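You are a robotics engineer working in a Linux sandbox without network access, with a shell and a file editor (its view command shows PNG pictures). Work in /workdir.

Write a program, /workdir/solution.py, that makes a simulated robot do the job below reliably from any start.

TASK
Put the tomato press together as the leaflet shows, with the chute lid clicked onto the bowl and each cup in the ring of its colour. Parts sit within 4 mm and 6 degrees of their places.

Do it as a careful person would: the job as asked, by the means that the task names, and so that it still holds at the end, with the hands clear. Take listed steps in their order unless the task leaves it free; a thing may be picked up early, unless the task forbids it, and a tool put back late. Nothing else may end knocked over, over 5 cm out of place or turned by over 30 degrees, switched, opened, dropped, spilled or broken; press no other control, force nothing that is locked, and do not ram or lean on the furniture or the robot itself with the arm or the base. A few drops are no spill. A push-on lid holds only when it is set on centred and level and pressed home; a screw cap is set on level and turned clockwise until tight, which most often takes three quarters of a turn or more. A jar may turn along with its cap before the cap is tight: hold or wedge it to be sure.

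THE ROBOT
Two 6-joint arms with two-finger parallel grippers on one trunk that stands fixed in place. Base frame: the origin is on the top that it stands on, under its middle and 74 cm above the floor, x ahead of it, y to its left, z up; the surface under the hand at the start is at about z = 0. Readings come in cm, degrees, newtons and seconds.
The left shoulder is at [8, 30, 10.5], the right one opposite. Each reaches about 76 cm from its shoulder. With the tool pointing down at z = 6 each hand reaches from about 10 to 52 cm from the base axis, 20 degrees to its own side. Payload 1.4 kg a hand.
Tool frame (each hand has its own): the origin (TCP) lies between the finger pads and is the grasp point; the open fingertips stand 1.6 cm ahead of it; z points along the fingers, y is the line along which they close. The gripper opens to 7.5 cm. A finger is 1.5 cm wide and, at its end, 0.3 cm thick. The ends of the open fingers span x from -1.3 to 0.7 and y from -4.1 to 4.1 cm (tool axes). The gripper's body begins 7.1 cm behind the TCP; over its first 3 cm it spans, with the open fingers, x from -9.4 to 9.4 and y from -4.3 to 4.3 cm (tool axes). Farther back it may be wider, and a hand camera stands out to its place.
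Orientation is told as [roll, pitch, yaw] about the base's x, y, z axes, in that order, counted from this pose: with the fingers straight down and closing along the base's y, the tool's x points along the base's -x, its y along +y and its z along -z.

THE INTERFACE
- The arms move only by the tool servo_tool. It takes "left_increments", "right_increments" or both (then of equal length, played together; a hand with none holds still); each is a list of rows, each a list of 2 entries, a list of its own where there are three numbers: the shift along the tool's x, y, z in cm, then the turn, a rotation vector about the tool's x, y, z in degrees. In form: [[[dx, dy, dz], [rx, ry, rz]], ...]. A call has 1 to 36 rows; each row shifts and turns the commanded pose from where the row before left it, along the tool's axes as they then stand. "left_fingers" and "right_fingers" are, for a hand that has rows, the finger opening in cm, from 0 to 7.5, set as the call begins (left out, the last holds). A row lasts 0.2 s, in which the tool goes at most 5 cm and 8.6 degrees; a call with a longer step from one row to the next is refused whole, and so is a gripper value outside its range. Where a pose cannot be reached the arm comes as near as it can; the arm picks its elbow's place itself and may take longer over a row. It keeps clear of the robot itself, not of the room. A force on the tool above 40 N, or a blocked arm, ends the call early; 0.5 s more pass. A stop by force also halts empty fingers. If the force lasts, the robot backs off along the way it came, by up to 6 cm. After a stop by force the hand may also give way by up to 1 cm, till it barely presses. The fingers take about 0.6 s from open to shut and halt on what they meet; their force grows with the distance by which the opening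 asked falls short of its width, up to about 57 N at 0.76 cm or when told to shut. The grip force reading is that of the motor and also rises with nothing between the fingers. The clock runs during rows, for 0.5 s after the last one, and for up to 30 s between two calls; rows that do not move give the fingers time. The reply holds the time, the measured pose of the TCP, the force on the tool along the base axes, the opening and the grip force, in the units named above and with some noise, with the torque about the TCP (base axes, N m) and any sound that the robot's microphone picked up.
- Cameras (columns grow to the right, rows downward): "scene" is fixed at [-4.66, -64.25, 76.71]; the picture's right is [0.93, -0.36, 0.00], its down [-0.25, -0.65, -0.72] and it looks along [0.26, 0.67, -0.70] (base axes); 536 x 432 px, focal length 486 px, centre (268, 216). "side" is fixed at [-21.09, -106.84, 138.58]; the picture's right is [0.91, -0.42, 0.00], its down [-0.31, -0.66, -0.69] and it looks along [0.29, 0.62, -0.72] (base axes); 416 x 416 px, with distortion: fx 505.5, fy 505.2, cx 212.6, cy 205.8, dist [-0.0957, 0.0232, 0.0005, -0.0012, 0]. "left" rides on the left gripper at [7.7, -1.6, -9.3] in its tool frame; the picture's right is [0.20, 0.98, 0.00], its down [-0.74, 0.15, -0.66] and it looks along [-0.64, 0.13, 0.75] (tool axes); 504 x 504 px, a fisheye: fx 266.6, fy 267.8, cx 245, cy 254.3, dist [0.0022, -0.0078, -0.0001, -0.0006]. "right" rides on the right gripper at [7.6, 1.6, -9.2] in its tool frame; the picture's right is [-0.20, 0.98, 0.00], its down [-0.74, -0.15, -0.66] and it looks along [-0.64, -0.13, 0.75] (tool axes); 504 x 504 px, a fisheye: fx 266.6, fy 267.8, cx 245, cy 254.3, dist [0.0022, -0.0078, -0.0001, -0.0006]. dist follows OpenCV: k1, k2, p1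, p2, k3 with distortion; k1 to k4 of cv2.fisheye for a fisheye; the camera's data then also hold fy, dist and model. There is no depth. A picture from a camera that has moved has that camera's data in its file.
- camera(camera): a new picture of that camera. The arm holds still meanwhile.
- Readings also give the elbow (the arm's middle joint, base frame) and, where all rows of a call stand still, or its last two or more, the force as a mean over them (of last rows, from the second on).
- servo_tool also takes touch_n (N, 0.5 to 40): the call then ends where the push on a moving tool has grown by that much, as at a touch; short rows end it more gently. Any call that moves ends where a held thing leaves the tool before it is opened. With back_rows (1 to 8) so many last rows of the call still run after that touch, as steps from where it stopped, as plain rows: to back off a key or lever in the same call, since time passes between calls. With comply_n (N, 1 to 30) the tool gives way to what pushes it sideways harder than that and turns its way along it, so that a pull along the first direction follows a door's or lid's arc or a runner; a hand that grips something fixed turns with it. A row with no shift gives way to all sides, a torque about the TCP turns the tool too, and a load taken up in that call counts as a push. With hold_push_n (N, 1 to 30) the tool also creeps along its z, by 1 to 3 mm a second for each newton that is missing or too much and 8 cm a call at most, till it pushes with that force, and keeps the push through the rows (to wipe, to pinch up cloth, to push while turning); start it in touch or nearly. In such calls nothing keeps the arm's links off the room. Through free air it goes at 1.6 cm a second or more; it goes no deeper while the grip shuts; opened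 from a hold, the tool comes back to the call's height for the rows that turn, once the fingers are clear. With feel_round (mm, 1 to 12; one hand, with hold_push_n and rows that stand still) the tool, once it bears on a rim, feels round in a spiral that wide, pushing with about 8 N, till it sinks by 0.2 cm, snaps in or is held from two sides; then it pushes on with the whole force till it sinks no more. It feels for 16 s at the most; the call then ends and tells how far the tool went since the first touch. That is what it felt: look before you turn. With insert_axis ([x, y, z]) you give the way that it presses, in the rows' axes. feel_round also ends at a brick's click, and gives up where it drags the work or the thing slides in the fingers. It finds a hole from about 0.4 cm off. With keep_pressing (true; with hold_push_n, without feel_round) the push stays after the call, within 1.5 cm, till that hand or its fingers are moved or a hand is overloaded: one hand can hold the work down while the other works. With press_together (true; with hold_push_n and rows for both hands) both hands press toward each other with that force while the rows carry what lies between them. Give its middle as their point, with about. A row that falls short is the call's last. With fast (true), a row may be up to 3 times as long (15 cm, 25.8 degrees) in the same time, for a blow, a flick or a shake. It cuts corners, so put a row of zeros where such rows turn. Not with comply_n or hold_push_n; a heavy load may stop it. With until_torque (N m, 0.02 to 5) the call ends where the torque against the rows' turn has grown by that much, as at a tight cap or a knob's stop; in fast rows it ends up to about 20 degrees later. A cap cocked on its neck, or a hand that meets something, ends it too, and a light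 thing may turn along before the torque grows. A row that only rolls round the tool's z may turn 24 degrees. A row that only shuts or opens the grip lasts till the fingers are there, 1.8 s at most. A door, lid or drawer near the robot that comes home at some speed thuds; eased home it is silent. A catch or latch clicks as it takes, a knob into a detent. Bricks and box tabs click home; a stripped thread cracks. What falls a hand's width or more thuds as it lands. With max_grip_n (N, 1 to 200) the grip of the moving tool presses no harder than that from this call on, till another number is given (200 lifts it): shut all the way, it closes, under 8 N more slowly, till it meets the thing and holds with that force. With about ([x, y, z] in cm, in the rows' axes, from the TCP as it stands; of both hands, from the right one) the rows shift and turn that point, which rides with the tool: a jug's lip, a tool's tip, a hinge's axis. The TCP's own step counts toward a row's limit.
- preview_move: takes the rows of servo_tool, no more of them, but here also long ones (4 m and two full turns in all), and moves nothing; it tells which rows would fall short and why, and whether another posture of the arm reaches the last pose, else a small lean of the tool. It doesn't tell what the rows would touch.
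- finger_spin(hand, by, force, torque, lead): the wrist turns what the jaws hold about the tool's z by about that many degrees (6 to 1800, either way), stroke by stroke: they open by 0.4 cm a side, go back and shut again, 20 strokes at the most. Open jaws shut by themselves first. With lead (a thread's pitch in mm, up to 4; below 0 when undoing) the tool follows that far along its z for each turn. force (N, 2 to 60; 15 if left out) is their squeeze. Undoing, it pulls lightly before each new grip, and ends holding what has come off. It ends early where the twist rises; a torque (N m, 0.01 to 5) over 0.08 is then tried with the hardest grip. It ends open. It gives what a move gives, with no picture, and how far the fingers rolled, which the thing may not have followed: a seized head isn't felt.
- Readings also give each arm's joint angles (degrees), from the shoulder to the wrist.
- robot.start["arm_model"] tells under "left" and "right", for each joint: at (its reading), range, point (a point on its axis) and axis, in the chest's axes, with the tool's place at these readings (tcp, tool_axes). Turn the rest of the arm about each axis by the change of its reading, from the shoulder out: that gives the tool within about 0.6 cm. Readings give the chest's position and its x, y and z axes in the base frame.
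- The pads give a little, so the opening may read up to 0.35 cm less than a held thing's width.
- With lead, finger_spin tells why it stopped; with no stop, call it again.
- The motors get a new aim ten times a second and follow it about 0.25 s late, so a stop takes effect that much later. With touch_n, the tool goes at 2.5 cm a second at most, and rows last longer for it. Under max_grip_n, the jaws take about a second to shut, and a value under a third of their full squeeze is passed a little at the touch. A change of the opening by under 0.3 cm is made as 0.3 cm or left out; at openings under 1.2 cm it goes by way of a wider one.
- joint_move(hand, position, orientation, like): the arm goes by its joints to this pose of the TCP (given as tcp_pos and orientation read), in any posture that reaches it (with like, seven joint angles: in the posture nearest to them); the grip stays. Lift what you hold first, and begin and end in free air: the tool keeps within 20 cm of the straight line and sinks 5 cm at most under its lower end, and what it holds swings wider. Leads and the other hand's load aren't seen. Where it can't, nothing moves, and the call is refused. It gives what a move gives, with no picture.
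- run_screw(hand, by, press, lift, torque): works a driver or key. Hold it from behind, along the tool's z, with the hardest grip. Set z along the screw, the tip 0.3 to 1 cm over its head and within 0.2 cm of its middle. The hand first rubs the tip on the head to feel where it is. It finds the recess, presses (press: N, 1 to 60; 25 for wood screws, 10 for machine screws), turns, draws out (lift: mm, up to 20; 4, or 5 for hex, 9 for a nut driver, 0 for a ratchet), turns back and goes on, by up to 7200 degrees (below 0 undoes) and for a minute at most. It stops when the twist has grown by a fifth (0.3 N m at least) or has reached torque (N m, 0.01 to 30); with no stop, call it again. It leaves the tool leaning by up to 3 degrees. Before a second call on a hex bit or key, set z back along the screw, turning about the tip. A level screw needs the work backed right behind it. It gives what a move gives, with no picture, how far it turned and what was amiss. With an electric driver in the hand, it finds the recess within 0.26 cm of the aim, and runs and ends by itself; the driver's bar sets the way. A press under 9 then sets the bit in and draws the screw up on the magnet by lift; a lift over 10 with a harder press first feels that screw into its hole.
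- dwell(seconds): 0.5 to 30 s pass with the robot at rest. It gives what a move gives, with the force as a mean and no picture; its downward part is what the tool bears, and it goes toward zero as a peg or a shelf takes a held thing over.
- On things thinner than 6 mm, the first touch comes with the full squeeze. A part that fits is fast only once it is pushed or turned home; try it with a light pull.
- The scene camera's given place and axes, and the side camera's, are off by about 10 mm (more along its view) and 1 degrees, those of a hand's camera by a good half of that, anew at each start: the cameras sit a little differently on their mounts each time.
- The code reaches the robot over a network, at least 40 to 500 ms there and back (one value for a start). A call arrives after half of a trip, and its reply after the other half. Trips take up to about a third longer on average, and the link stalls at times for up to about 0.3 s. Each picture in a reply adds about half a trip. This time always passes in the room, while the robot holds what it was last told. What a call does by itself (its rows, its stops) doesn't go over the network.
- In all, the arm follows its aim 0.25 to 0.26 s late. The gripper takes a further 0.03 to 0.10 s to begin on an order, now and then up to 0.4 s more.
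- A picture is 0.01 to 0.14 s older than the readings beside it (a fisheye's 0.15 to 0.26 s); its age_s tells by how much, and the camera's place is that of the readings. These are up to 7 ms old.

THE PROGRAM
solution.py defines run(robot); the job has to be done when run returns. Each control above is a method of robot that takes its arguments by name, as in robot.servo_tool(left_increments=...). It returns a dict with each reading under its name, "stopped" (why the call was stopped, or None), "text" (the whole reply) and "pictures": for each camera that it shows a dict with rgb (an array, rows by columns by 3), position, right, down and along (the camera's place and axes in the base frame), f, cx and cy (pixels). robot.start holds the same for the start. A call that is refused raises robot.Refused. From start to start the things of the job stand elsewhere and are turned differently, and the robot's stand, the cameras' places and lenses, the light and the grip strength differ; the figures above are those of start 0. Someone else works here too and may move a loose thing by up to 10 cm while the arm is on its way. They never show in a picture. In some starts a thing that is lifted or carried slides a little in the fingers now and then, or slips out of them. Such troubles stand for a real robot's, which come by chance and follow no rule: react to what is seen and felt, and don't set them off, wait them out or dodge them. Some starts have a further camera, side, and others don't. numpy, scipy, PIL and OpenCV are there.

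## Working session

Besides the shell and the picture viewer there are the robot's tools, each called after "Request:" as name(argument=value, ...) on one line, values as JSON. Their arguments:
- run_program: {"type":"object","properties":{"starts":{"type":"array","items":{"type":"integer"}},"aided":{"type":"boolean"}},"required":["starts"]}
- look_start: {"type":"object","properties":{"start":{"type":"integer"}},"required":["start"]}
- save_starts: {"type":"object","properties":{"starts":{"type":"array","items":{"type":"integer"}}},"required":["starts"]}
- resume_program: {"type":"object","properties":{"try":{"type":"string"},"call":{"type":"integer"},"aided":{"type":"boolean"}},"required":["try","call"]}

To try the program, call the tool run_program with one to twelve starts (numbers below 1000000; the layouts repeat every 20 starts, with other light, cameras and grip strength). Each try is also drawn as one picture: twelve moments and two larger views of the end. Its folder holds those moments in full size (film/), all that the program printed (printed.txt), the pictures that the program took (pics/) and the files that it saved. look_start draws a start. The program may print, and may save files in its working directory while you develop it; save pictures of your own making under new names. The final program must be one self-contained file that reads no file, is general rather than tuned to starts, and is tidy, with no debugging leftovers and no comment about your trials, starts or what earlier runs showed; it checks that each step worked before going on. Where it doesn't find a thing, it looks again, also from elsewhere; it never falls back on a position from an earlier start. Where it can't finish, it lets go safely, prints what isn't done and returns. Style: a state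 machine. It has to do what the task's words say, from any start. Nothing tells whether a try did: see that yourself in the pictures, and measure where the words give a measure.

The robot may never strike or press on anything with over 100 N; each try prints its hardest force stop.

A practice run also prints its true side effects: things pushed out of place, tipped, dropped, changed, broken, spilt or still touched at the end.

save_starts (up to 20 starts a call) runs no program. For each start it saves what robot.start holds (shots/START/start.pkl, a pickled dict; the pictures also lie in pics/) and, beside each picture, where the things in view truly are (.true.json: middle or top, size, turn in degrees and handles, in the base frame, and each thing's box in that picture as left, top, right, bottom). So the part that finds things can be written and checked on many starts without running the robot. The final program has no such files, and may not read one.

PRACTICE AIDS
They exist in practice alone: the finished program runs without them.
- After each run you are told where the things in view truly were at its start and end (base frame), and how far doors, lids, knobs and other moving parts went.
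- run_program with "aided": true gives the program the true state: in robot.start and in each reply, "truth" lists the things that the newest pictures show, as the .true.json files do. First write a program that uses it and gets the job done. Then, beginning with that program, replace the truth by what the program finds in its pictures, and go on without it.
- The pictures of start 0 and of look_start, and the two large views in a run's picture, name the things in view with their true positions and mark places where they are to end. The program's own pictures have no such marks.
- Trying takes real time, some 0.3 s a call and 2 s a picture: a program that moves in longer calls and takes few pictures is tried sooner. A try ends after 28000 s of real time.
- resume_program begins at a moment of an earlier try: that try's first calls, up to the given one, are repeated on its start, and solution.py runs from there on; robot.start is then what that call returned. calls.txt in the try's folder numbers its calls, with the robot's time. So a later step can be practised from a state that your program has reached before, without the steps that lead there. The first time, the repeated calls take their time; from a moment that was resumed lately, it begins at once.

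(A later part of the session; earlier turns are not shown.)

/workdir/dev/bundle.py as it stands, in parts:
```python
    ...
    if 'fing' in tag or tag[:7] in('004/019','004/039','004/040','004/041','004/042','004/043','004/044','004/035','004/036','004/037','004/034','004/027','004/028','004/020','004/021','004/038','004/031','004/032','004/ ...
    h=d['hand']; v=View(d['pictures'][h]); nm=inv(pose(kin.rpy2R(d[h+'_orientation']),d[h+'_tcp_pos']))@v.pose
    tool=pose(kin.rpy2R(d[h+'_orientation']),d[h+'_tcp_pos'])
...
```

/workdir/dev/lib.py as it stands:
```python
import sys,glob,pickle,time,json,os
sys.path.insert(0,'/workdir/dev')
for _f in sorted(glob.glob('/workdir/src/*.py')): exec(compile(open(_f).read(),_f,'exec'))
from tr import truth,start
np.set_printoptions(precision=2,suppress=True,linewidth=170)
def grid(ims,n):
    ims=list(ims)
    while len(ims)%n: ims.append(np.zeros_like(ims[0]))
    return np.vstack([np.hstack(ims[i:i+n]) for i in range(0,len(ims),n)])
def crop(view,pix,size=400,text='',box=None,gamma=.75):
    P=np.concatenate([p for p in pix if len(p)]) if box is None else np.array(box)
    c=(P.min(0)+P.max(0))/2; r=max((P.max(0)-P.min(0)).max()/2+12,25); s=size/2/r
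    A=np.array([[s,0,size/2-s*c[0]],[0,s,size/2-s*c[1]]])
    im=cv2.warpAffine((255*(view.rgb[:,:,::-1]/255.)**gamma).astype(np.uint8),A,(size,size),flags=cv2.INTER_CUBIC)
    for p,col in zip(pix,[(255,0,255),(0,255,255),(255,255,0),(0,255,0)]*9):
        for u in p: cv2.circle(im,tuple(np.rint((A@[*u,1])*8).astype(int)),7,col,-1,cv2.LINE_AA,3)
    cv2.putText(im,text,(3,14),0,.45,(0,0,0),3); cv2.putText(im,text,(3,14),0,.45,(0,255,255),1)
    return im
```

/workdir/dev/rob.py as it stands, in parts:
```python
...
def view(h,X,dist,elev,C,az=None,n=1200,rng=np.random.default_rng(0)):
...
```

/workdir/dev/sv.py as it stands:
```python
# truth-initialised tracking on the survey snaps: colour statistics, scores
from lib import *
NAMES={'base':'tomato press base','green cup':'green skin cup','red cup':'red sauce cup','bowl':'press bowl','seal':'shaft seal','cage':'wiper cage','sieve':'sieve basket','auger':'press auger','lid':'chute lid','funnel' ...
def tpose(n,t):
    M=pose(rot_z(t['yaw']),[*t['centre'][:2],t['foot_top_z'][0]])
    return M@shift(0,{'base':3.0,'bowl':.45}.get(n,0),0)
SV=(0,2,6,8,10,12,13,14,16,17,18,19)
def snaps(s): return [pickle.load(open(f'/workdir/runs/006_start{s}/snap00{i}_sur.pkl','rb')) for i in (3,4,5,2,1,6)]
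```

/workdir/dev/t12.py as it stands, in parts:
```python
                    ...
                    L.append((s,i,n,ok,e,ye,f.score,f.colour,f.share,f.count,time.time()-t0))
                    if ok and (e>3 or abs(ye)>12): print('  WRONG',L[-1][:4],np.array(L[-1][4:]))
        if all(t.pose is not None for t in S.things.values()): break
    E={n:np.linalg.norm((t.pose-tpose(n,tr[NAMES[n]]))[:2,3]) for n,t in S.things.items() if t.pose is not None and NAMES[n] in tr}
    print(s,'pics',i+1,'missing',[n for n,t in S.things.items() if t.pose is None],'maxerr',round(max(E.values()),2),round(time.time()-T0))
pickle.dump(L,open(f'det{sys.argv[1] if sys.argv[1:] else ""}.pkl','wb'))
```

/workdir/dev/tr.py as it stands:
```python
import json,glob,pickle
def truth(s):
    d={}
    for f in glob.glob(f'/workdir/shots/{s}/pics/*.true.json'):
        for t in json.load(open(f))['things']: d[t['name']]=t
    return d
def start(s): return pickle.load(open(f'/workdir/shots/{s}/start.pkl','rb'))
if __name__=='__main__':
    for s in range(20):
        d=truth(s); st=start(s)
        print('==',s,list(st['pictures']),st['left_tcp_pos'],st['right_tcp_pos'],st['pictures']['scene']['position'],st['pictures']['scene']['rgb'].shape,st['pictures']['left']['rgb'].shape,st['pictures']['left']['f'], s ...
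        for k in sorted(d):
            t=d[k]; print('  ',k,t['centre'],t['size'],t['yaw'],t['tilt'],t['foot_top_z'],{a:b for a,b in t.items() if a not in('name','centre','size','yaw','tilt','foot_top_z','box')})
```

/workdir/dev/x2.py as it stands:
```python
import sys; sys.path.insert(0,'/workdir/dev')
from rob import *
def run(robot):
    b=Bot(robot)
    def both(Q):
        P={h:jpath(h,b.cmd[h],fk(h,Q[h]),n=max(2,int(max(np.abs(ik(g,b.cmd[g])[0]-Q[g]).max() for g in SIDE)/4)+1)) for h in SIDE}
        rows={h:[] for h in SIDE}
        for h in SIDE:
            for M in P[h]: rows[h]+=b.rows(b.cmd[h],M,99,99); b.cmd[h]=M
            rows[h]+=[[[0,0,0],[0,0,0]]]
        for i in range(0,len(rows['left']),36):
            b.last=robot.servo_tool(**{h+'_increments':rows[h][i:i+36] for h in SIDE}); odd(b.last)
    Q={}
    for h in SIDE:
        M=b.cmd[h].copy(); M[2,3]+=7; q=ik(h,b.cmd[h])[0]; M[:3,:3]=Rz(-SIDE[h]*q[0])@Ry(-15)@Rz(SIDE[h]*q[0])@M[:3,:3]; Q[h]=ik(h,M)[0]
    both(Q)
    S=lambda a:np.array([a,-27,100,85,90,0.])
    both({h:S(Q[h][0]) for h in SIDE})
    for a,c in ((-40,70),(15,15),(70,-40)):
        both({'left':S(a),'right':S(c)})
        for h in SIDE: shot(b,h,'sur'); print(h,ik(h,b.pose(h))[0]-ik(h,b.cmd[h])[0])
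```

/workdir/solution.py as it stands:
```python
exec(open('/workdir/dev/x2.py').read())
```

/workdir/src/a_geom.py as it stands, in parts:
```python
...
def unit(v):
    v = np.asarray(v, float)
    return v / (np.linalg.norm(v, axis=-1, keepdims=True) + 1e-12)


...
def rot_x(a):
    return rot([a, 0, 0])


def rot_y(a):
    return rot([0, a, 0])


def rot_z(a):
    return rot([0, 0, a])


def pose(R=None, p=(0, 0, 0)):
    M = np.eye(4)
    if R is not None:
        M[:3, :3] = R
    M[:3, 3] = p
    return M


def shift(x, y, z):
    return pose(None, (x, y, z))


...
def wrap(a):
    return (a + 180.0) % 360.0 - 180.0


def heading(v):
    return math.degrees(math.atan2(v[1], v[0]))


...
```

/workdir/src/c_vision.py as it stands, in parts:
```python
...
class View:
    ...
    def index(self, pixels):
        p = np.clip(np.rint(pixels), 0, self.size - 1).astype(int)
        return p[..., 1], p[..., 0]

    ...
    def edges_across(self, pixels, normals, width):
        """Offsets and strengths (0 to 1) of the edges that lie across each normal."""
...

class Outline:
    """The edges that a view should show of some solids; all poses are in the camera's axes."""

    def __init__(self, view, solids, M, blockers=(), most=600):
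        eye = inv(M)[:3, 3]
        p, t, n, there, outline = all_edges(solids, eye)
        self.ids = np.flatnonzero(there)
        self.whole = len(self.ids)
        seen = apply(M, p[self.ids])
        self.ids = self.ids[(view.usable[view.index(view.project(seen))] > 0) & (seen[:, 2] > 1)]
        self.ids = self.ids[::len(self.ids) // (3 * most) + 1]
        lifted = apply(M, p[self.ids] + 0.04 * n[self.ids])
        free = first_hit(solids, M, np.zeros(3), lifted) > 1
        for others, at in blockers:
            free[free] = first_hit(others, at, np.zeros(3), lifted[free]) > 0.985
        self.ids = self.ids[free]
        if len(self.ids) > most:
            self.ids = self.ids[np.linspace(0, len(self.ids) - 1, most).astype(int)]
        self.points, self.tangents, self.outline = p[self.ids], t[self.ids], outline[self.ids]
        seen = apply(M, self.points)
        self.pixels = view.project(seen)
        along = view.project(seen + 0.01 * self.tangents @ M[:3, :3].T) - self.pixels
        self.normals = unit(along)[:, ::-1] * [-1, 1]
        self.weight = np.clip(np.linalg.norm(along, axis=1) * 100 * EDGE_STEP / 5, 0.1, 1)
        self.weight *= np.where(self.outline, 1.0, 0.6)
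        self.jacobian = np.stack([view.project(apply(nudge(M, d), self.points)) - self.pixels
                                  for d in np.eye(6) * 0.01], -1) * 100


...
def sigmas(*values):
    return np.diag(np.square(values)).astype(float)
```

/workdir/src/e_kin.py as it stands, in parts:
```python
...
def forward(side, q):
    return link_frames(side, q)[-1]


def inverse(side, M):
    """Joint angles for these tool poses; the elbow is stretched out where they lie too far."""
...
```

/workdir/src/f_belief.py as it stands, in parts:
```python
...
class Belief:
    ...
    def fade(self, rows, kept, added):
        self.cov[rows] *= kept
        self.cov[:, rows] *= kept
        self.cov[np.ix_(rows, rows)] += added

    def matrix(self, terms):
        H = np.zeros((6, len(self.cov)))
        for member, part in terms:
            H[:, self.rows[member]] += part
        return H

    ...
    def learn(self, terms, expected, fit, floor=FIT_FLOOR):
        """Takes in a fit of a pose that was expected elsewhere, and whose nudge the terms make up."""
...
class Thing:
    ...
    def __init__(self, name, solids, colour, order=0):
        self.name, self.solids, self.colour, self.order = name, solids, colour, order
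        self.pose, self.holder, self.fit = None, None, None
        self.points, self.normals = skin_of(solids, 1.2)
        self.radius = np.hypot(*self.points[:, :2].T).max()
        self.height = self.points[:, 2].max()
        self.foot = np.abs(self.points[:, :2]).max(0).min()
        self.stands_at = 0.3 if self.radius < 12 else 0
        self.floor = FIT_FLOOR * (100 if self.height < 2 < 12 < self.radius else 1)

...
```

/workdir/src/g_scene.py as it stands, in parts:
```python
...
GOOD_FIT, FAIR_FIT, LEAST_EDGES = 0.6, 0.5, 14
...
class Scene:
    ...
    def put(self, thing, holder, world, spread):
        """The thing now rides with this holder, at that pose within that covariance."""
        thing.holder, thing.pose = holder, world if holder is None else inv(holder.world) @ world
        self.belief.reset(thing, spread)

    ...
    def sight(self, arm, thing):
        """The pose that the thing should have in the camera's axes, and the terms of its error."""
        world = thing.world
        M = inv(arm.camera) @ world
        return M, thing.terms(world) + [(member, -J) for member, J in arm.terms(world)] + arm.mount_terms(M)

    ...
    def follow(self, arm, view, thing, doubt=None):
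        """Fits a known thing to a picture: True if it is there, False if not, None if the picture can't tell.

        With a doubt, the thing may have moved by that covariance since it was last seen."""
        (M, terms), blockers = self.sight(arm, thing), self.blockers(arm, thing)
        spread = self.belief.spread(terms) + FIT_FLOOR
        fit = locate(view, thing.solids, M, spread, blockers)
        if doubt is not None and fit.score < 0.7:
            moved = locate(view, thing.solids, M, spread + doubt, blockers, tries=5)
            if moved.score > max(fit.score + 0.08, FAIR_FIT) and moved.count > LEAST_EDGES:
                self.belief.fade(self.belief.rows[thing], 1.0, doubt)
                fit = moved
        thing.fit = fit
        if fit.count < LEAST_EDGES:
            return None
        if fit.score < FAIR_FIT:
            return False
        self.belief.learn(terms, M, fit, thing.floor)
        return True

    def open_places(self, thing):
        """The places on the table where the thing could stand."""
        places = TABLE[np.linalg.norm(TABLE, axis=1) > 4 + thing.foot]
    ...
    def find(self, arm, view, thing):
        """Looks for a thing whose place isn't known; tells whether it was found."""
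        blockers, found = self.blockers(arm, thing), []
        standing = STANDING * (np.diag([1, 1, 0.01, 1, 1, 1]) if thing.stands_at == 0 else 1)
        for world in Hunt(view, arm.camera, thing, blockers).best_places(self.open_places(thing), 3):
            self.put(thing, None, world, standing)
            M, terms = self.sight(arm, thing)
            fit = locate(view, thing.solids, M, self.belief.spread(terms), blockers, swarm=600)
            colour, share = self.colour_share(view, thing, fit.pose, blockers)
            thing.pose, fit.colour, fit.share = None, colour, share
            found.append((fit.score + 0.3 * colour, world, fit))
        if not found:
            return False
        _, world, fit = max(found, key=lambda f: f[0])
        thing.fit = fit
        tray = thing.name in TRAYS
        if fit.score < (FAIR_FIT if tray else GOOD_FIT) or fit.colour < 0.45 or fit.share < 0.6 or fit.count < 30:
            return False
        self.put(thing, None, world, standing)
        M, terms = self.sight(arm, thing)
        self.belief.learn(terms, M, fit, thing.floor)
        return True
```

```bash
cd /workdir; python - <<'E'
p='/workdir/src/g_scene.py'; s=open(p).read()
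old=s[s.index("        _, world, fit = max(found"):]
new='''        _, world, fit = max(found, key=lambda f: f[0])
        thing.fit = fit
        if fit.score < GOOD_FIT or fit.colour < 0.55 or fit.count < 30 or (fit.share < 0.6 and fit.count < 170):
            return False
        self.put(thing, None, world, standing)
        M, terms = self.sight(arm, thing)
        self.belief.learn(terms, M, fit, thing.floor + sigmas(0, 0, 0, 0, 0, 5))
        thing.turn_proof = 0
        self.find_turn(arm, view, thing)
        return True

    def find_turn(self, arm, view, thing):
        """Tries every turn of a nearly round thing about its axis, unless an earlier picture has settled it."""
        if not thing.features or thing.turn_proof > 6:
            return
        M = self.sight(arm, thing)[0]
        blockers = self.blockers(arm, thing) + [(thing.body, M)]
        turns, merits = np.arange(0, 360 / thing.order, 3), []
        for turn in turns:
            o = Outline(view, thing.features, M @ pose(rot_z(turn)), blockers)
            merits.append((view.agreement(o.pixels, o.normals, 1.5) - 0.35) @ o.weight if len(o.ids) else 0)
        merits, best = np.array(merits), turns[np.argmax(merits)]
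        proof = merits.max() - merits[np.abs(wrap((turns - best) * thing.order)) > 25].max()
        if proof > thing.turn_proof:
            thing.turn_proof = proof
            self.belief.turn(thing, best, 3)
'''
s=s.replace(old,new)
s=s.replace('''        self.belief.learn(terms, M, fit, thing.floor)
        return True

    def open_places''','''        self.belief.learn(terms, M, fit, thing.floor)
        self.find_turn(arm, view, thing)
        return True

    def open_places''')
open(p,'w').write(s)
p='/workdir/src/c_vision.py'; s=open(p).read()
s=s.replace('''

class Outline:''','''
    def agreement(self, pixels, normals, sigma):
        """How much of an edge (0 to 1) lies within about sigma of each pixel."""
        offsets, strength = self.edges_across(pixels, normals, 2 * sigma + 1)
        return (strength * np.exp(-0.5 * (offsets / sigma) ** 2)).max(1)


class Outline:''')
open(p,'w').write(s)
p='/workdir/src/f_belief.py'; s=open(p).read()
s=s.replace('''    def matrix(self, terms):''','''    def turn(self, thing, angle, doubt):
        """Turns a thing about its axis; its turn is then known within doubt."""
        rows, J = self.rows[thing], np.kron(np.eye(2), rot_z(-angle))
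        thing.pose = thing.pose @ pose(rot_z(angle))
        self.cov[rows] = J @ self.cov[rows]
        self.cov[:, rows] = self.cov[:, rows] @ J.T
        self.fade(rows[5:], 0.0, doubt ** 2)

    def matrix(self, terms):''')
s=s.replace('''        self.stands_at =''','''        self.body = [s for s in solids if isinstance(s, Lathe) and not s.frame[:3, 3].any()]
        self.features = [s for s in solids if s not in self.body and self.radius < 12]
        self.turn_proof = 0
        self.stands_at =''')
open(p,'w').write(s)
p='/workdir/dev/t12.py'; s=open(p).read()
s=s.replace("if ok and (e>3 or abs(ye)>12)","if ok and e>7")
s=s.replace("    print(s,'pics'","""    b=S.things['base']; G=tpose('base',tr[NAMES['base']])@inv(b.pose); E={n:np.linalg.norm((G@t.pose-tpose(n,tr[NAMES[n]]))[:2,3]) for n,t in S.things.items() if t.pose is not None and NAMES[n] in tr}
    print('  base off',gap(np.eye(4),G),[(n,round(wrap((heading((G@t.pose)[:,0])-tr[NAMES[n]]['yaw'])*t.order)/t.order),round(float(t.turn_proof),1)) for n,t in S.things.items() if t.features and t.pose is not None and NAMES[n] in tr],max(E,key=E.get))
    print(s,'pics'""")
open(p,'w').write(s)
E
cd dev; export OMP_NUM_THREADS=1 OPENBLAS_NUM_THREADS=1; (python t12.py 0 2 6 8 10 12 & python t12.py 13 14 16 17 18 19; wait)
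```

```text
  base off [ 0.45 -0.7  -0.06  0.03 -0.09  1.83] [('bowl', 0, 10.3), ('cage', 1, 16.6), ('auger', -68, 0.8)] funnel
0 pics 5 missing [] maxerr 0.37 24
  base off [-0.33 -0.63 -0.01  0.07 -0.01  0.34] [('bowl', -3, 9.1), ('cage', 0, 14.4), ('auger', -18, 1.5)] lid
2 pics 2 missing [] maxerr 0.36 17
  base off [ 0.69 -0.73 -0.09  0.1  -0.09  2.28] [('bowl', -1, 7.5), ('cage', -1, 13.4), ('auger', 12, 1.0)] white tray
6 pics 5 missing [] maxerr 1.08 27
  base off [-0.22 -1.51  0.02  0.02  0.05  0.11] [('bowl', 2, 6.7), ('cage', 1, 15.2), ('auger', -2, 2.4)] funnel
8 pics 5 missing [] maxerr 0.65 31
  base off [-0.83  0.12  0.02  0.14 -0.05  1.01] [('bowl', 1, 8.5), ('cage', 1, 8.2), ('auger', -14, 1.2)] funnel
10 pics 6 missing [] maxerr 0.99 33
  base off [-0.27  0.74  0.04 -0.1   0.01  0.78] [('bowl', 0, 8.7), ('cage', 0, 15.1), ('auger', -2, 3.3)] funnel
12 pics 5 missing [] maxerr 0.75 28
  base off [ 0.   -0.17 -0.04  0.07 -0.05 -0.11] [('bowl', 1, 8.8), ('cage', 1, 16.6), ('auger', -7, 2.1)] funnel
13 pics 5 missing [] maxerr 0.2 26
  base off [-2.57  1.77  0.12  0.09  0.11 -3.27] [('bowl', 0, 6.3), ('cage', 1, 12.9), ('auger', -24, 3.3)] red cup
14 pics 6 missing [] maxerr 2.98 30
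  base off [-3.73 -0.12  0.02  0.16 -0.07  1.64] [('bowl', 2, 8.6), ('cage', 0, 11.7), ('auger', -15, 0.6)] auger
16 pics 6 missing ['white tray'] maxerr 0.82 34
  base off [-0.64  1.13 -0.05  0.04 -0.06  0.54] [('bowl', -1, 10.2), ('cage', -1, 21.5), ('auger', -46, 1.5)] white tray
17 pics 5 missing [] maxerr 0.42 24
  base off [-0.64  0.45 -0.03  0.08 -0.01  0.2 ] [('bowl', -1, 6.4), ('cage', 0, 21.6), ('auger', -23, 1.5)] white tray
18 pics 5 missing [] maxerr 0.81 26
  base off [ 0.28 -0.73 -0.06  0.07 -0.08  0.65] [('bowl', 0, 10.6), ('cage', 1, 20.7), ('auger', 11, 1.3)] funnel
19 pics 5 missing [] maxerr 0.52 26
```

```bash
cd /workdir; cat > dev/x3.py <<'E'
import sys; sys.path.insert(0,'/workdir/dev')
from lib import *
D=np.array([0.45,0.95,0.7,0.75,0.6,0.6])
def run(robot):
    h='right'; s=-1; st={}
    def rd(r):
        a,b,c=r[h+'_orientation']; return inverse(s,pose(rot_z(c)@rot_y(b)@rot_x(a)@TOOL_DOWN,r[h+'_tcp_pos']))
    def jm(q):
        M=forward(s,q); e=Rotation.from_matrix(M[:3,:3]@TOOL_DOWN).as_euler('xyz',degrees=True)
        r=robot.joint_move(hand=h,position=M[:3,3].tolist(),orientation=e.tolist(),like=np.insert(q,2,0).tolist()); st['aim']=M; return rd(r)
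    def play(Q):
        rows=[]
        for q in Q:
            M=forward(s,q); g=gap(st['aim'],M); st['aim']=M; rows.append([g[:3].tolist(),g[3:].tolist()])
        r=robot.servo_tool(right_increments=rows)
        if r['stopped']: print(r['stopped'])
        return rd(r)
    M=pose(rot_y(-30)@TOOL_DOWN,(38,-25,22)); q0=inverse(s,M); print(q0)
    jm(inverse(s,pose(rot_y(-20)@TOOL_DOWN,(39,-29,18)))); print(jm(q0)-q0)
    rng=np.random.default_rng(0)
    sg=np.array([1,1,-1,1,1,1])
    pats={'none':[0,0],
     'd2a':[(-1)**k*a for k,a in enumerate(np.linspace(2,.6,12))]+[0],
     'd2b':[(-1)**k*a for k,a in enumerate(np.linspace(3,1,12))]+[0],
     'd4':[(-1)**(k//2)*a for k,a in enumerate(np.repeat(np.linspace(1.6,.6,8),2))]+[0],
     'd4l':[(-1)**(k//2)*a for k,a in enumerate(np.repeat(np.linspace(1.6,.5,16),2))]+[0]}
    for name,p in pats.items():
        E=[]
        for i in range(10):
            qa=q0+rng.normal(size=6)*3; qb=q0+rng.normal(size=6)
            q=play(list(np.linspace(qa,qb,4))+[qb+a*D*sg for a in p][:32]) if len(p)<30 else (play(np.linspace(qa,qb,4)),play([qb+a*D*sg for a in p]))[1]
            E.append(np.r_[q-qb,10*(forward(s,q)-forward(s,qb))[:3,3]])
        E=np.array(E); print(name,E.mean(0),E.std(0))
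    # inverse play, slow ramps
    for dist,n in ((3,8),(1,4),(.3,2)):
        E=[];q=play([q0]*2); S=[]
        for i in range(14):
            d=unit(rng.normal(size=3))*dist; qb=inverse(s,shift(*d)@forward(s,q)); sgn=np.sign(qb-q)
            q=play([a+sgn*D for a in np.linspace(q,qb,n+1)]+[qb+sgn*D])
            E.append(np.r_[q-qb,10*(forward(s,q)-forward(s,qb))[:3,3]]); S.append(sgn)
        E=np.array(E);S=np.array(S); print('play',dist,E.mean(0),E.std(0),'over',(E[:,:6]*S).mean(0))
E
echo "exec(open('/workdir/dev/x3.py').read())" > solution.py
```

```text
(no output)
```

Request:
run_program(starts=[0,4])

```text
start 0: the program crashed; ended at 4 s after 4 calls; force stops 0; side effects: none; picture: runs/007_start0/film.png
truly, at the start (base frame, cm): tomato press base middle [33.2, 8.8, 7.5], turned -86.0 degrees; green skin cup middle [21.4, -11.8, 3.9], turned 87.0 degrees; red sauce cup middle [24.9, -22.2, 3.9], turned -86.0 degrees; press bowl middle [37.2, 46.3, 3.5], turned -86.0 degrees; shaft seal middle [23.4, 28.2, 1.0], turned -86.0 degrees; wiper cage middle [38.1, 30.5, 3.6], turned 17.0 degrees; sieve basket middle [19.8, 45.9, 4.2], turned -115.0 degrees; press auger middle [22.9, -34.3, 4.1], turned -12.0 degrees; feed funnel middle [40.6, -29.0, 2.2], turned -86.0 degrees; tomato pusher middle [20.9, 35.2, 4.4], turned 107.0 degrees; chute lid middle [36.8, -15.9, 4.7], turned 91.0 degrees; white drying tray middle [33.3, -21.7, 0.6], turned -86.0 degrees; green drying tray middle [31.5, 38.7, 0.6], turned -86.0 degrees; press leaflet middle [60.4, 10.5, 13.3], turned -86.0 degrees
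truly, at the end (base frame, cm): tomato press base middle [33.2, 8.8, 7.5], turned -86.0 degrees; green skin cup middle [21.4, -11.8, 3.9], turned 87.0 degrees; red sauce cup middle [24.9, -22.2, 3.9], turned -86.0 degrees; press bowl middle [37.2, 46.3, 3.5], turned -86.0 degrees; shaft seal middle [23.4, 28.2, 1.0], turned -86.0 degrees; wiper cage middle [38.1, 30.5, 3.6], turned 17.0 degrees; sieve basket middle [19.8, 45.9, 4.2], turned -115.0 degrees; press auger middle [22.9, -34.3, 4.1], turned -12.0 degrees; feed funnel middle [40.6, -29.0, 2.2], turned -86.0 degrees; tomato pusher middle [20.9, 35.2, 4.4], turned 107.0 degrees; chute lid middle [36.8, -15.9, 4.7], turned 91.0 degrees; green drying tray middle [31.5, 38.7, 0.6], turned -86.0 degrees; white drying tray middle [33.3, -21.7, 0.6], turned -86.0 degrees; press leaflet middle [60.4, 10.5, 13.3], turned -86.0 degrees
[10.31 -3.41 88.24 65.57 95.13  8.95]
[-0.23 -0.1  -0.75  0.93 -1.54 -1.4 ]
Traceback (most recent call last):
  File "<string>", line 31, in run
  File "<string>", line 15, in play
Refused: row 1 steps farther than a row can; nothing moved

start 4: the program crashed; ended at 5 s after 4 calls; force stops 0; side effects: none; picture: runs/007_start4/film.png
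truly, at the start (base frame, cm): tomato press base middle [32.6, 9.0, 7.5], turned -88.0 degrees; green skin cup middle [23.5, -14.1, 3.9], turned 12.0 degrees; red sauce cup middle [26.9, -25.3, 3.9], turned -86.0 degrees; press bowl middle [37.6, 45.8, 3.5], turned -86.0 degrees; shaft seal middle [30.1, 35.5, 1.0], turned 173.0 degrees; wiper cage middle [39.4, 30.3, 3.6], turned -86.0 degrees; sieve basket middle [20.4, 46.6, 4.2], turned 71.0 degrees; press auger middle [30.7, -34.9, 4.1], turned -86.0 degrees; feed funnel middle [45.4, -33.3, 2.2], turned 41.0 degrees; tomato pusher middle [20.2, 26.4, 4.4], turned 22.0 degrees; chute lid middle [41.7, -16.9, 4.7], turned -86.0 degrees; white drying tray middle [35.4, -24.7, 0.6], turned -86.0 degrees; green drying tray middle [31.9, 38.2, 0.6], turned -86.0 degrees; press leaflet middle [60.4, 10.5, 13.3], turned -86.0 degrees
truly, at the end (base frame, cm): tomato press base middle [32.6, 9.0, 7.5], turned -88.0 degrees; green skin cup middle [23.5, -14.1, 3.9], turned 12.0 degrees; red sauce cup middle [26.9, -25.3, 3.9], turned -86.0 degrees; press bowl middle [37.6, 45.8, 3.5], turned -86.0 degrees; shaft seal middle [30.1, 35.5, 1.0], turned 173.0 degrees; wiper cage middle [39.4, 30.3, 3.6], turned -86.0 degrees; sieve basket middle [20.4, 46.6, 4.2], turned 71.0 degrees; press auger middle [30.7, -34.9, 4.1], turned -86.0 degrees; feed funnel middle [45.4, -33.3, 2.2], turned 41.0 degrees; tomato pusher middle [20.2, 26.4, 4.4], turned 22.0 degrees; chute lid middle [41.7, -16.9, 4.7], turned -86.0 degrees; green drying tray middle [31.9, 38.2, 0.6], turned -86.0 degrees; white drying tray middle [35.4, -24.7, 0.6], turned -86.0 degrees; press leaflet middle [60.4, 10.5, 13.3], turned -86.0 degrees
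[10.31 -3.41 88.24 65.57 95.13  8.95]
[-0.22  0.07 -0.73  0.98 -1.36 -1.38]
Traceback (most recent call last):
  File "<string>", line 31, in run
  File "<string>", line 15, in play
Refused: row 1 steps farther than a row can; nothing moved
```

```bash
cd /workdir; sed -i 's/qa=q0+rng.normal(size=6)\*3; qb=q0+rng.normal(size=6)/qa=q0+rng.uniform(-1.5,1.5,6); qb=q0+rng.uniform(-.5,.5,6); play([q0,qa])/' dev/x3.py; sed -i 's/np.linspace(3,1,12)/np.linspace(2.2,1,12)/; s/np.linspace(2,.6,12)/np.linspace(1.6,.6,12)/' dev/x3.py
```

```text
(no output)
```

Request:
run_program(starts=[0], aided=true)

```text
start 0: the program crashed; ended at 337 s after 128 calls; force stops 0; side effects: none; picture: runs/008_start0/film.png
truly, at the start (base frame, cm): tomato press base middle [33.2, 8.8, 7.5], turned -86.0 degrees; green skin cup middle [21.4, -11.8, 3.9], turned 87.0 degrees; red sauce cup middle [24.9, -22.2, 3.9], turned -86.0 degrees; press bowl middle [37.2, 46.3, 3.5], turned -86.0 degrees; shaft seal middle [23.4, 28.2, 1.0], turned -86.0 degrees; wiper cage middle [38.1, 30.5, 3.6], turned 17.0 degrees; sieve basket middle [19.8, 45.9, 4.2], turned -115.0 degrees; press auger middle [22.9, -34.3, 4.1], turned -12.0 degrees; feed funnel middle [40.6, -29.0, 2.2], turned -86.0 degrees; tomato pusher middle [20.9, 35.2, 4.4], turned 107.0 degrees; chute lid middle [36.8, -15.9, 4.7], turned 91.0 degrees; white drying tray middle [33.3, -21.7, 0.6], turned -86.0 degrees; green drying tray middle [31.5, 38.7, 0.6], turned -86.0 degrees; press leaflet middle [60.4, 10.5, 13.3], turned -86.0 degrees
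truly, at the end (base frame, cm): tomato press base middle [33.2, 8.8, 7.5], turned -86.0 degrees; green skin cup middle [21.4, -11.8, 3.9], turned 87.0 degrees; red sauce cup middle [24.9, -22.2, 3.9], turned -86.0 degrees; press bowl middle [37.2, 46.3, 3.5], turned -86.0 degrees; shaft seal middle [23.4, 28.2, 1.0], turned -86.0 degrees; wiper cage middle [38.1, 30.5, 3.6], turned 17.0 degrees; sieve basket middle [19.8, 45.9, 4.2], turned -115.0 degrees; press auger middle [22.9, -34.3, 4.1], turned -12.0 degrees; feed funnel middle [40.6, -29.0, 2.2], turned -86.0 degrees; tomato pusher middle [20.9, 35.2, 4.4], turned 107.0 degrees; chute lid middle [36.8, -15.9, 4.7], turned 91.0 degrees; green drying tray middle [31.5, 38.7, 0.6], turned -86.0 degrees; white drying tray middle [33.3, -21.7, 0.6], turned -86.0 degrees; press leaflet middle [60.4, 10.5, 13.3], turned -86.0 degrees
[10.31 -3.41 88.24 65.57 95.13  8.95]
[ 0.11  0.05 -0.84  0.94 -1.12 -1.37]
none [-0.16  0.18  0.17  0.03  0.13 -0.09 -0.02 -1.39 -1.88] [0.26 0.6  0.5  0.4  0.36 0.32 2.87 1.56 3.61]
d2a [ 0.    0.1   0.31  0.07  0.12 -0.   -0.84 -0.49 -2.34] [0.1  0.21 0.2  0.17 0.18 0.15 1.17 0.62 1.34]
d2b [-0.09  0.17  0.33 -0.07  0.09 -0.03 -0.12 -0.85 -2.59] [0.08 0.14 0.24 0.11 0.16 0.11 0.56 0.58 0.97]
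d4 [-0.21 -0.13  0.63 -0.32 -0.04 -0.19 -0.46 -1.29 -2.4 ] [0.09 0.18 0.15 0.1  0.1  0.07 0.51 0.47 1.08]
d4l [-0.34  0.05  0.79 -0.47 -0.12 -0.28  0.14 -1.76 -4.02] [0.11 0.08 0.16 0.13 0.1  0.15 0.49 0.48 0.72]
play 3 [-0.32 -0.03  0.39 -0.17 -0.12 -0.27 -0.69 -1.26 -1.86] [0.22 0.31 0.34 0.19 0.16 0.2  0.55 0.76 2.24] over [ 0.16  0.22 -0.04 -0.08  0.02  0.17]
Traceback (most recent call last):
  File "<string>", line 36, in run
  File "<string>", line 15, in play
Refused: row 1 steps farther than a row can; nothing moved
```

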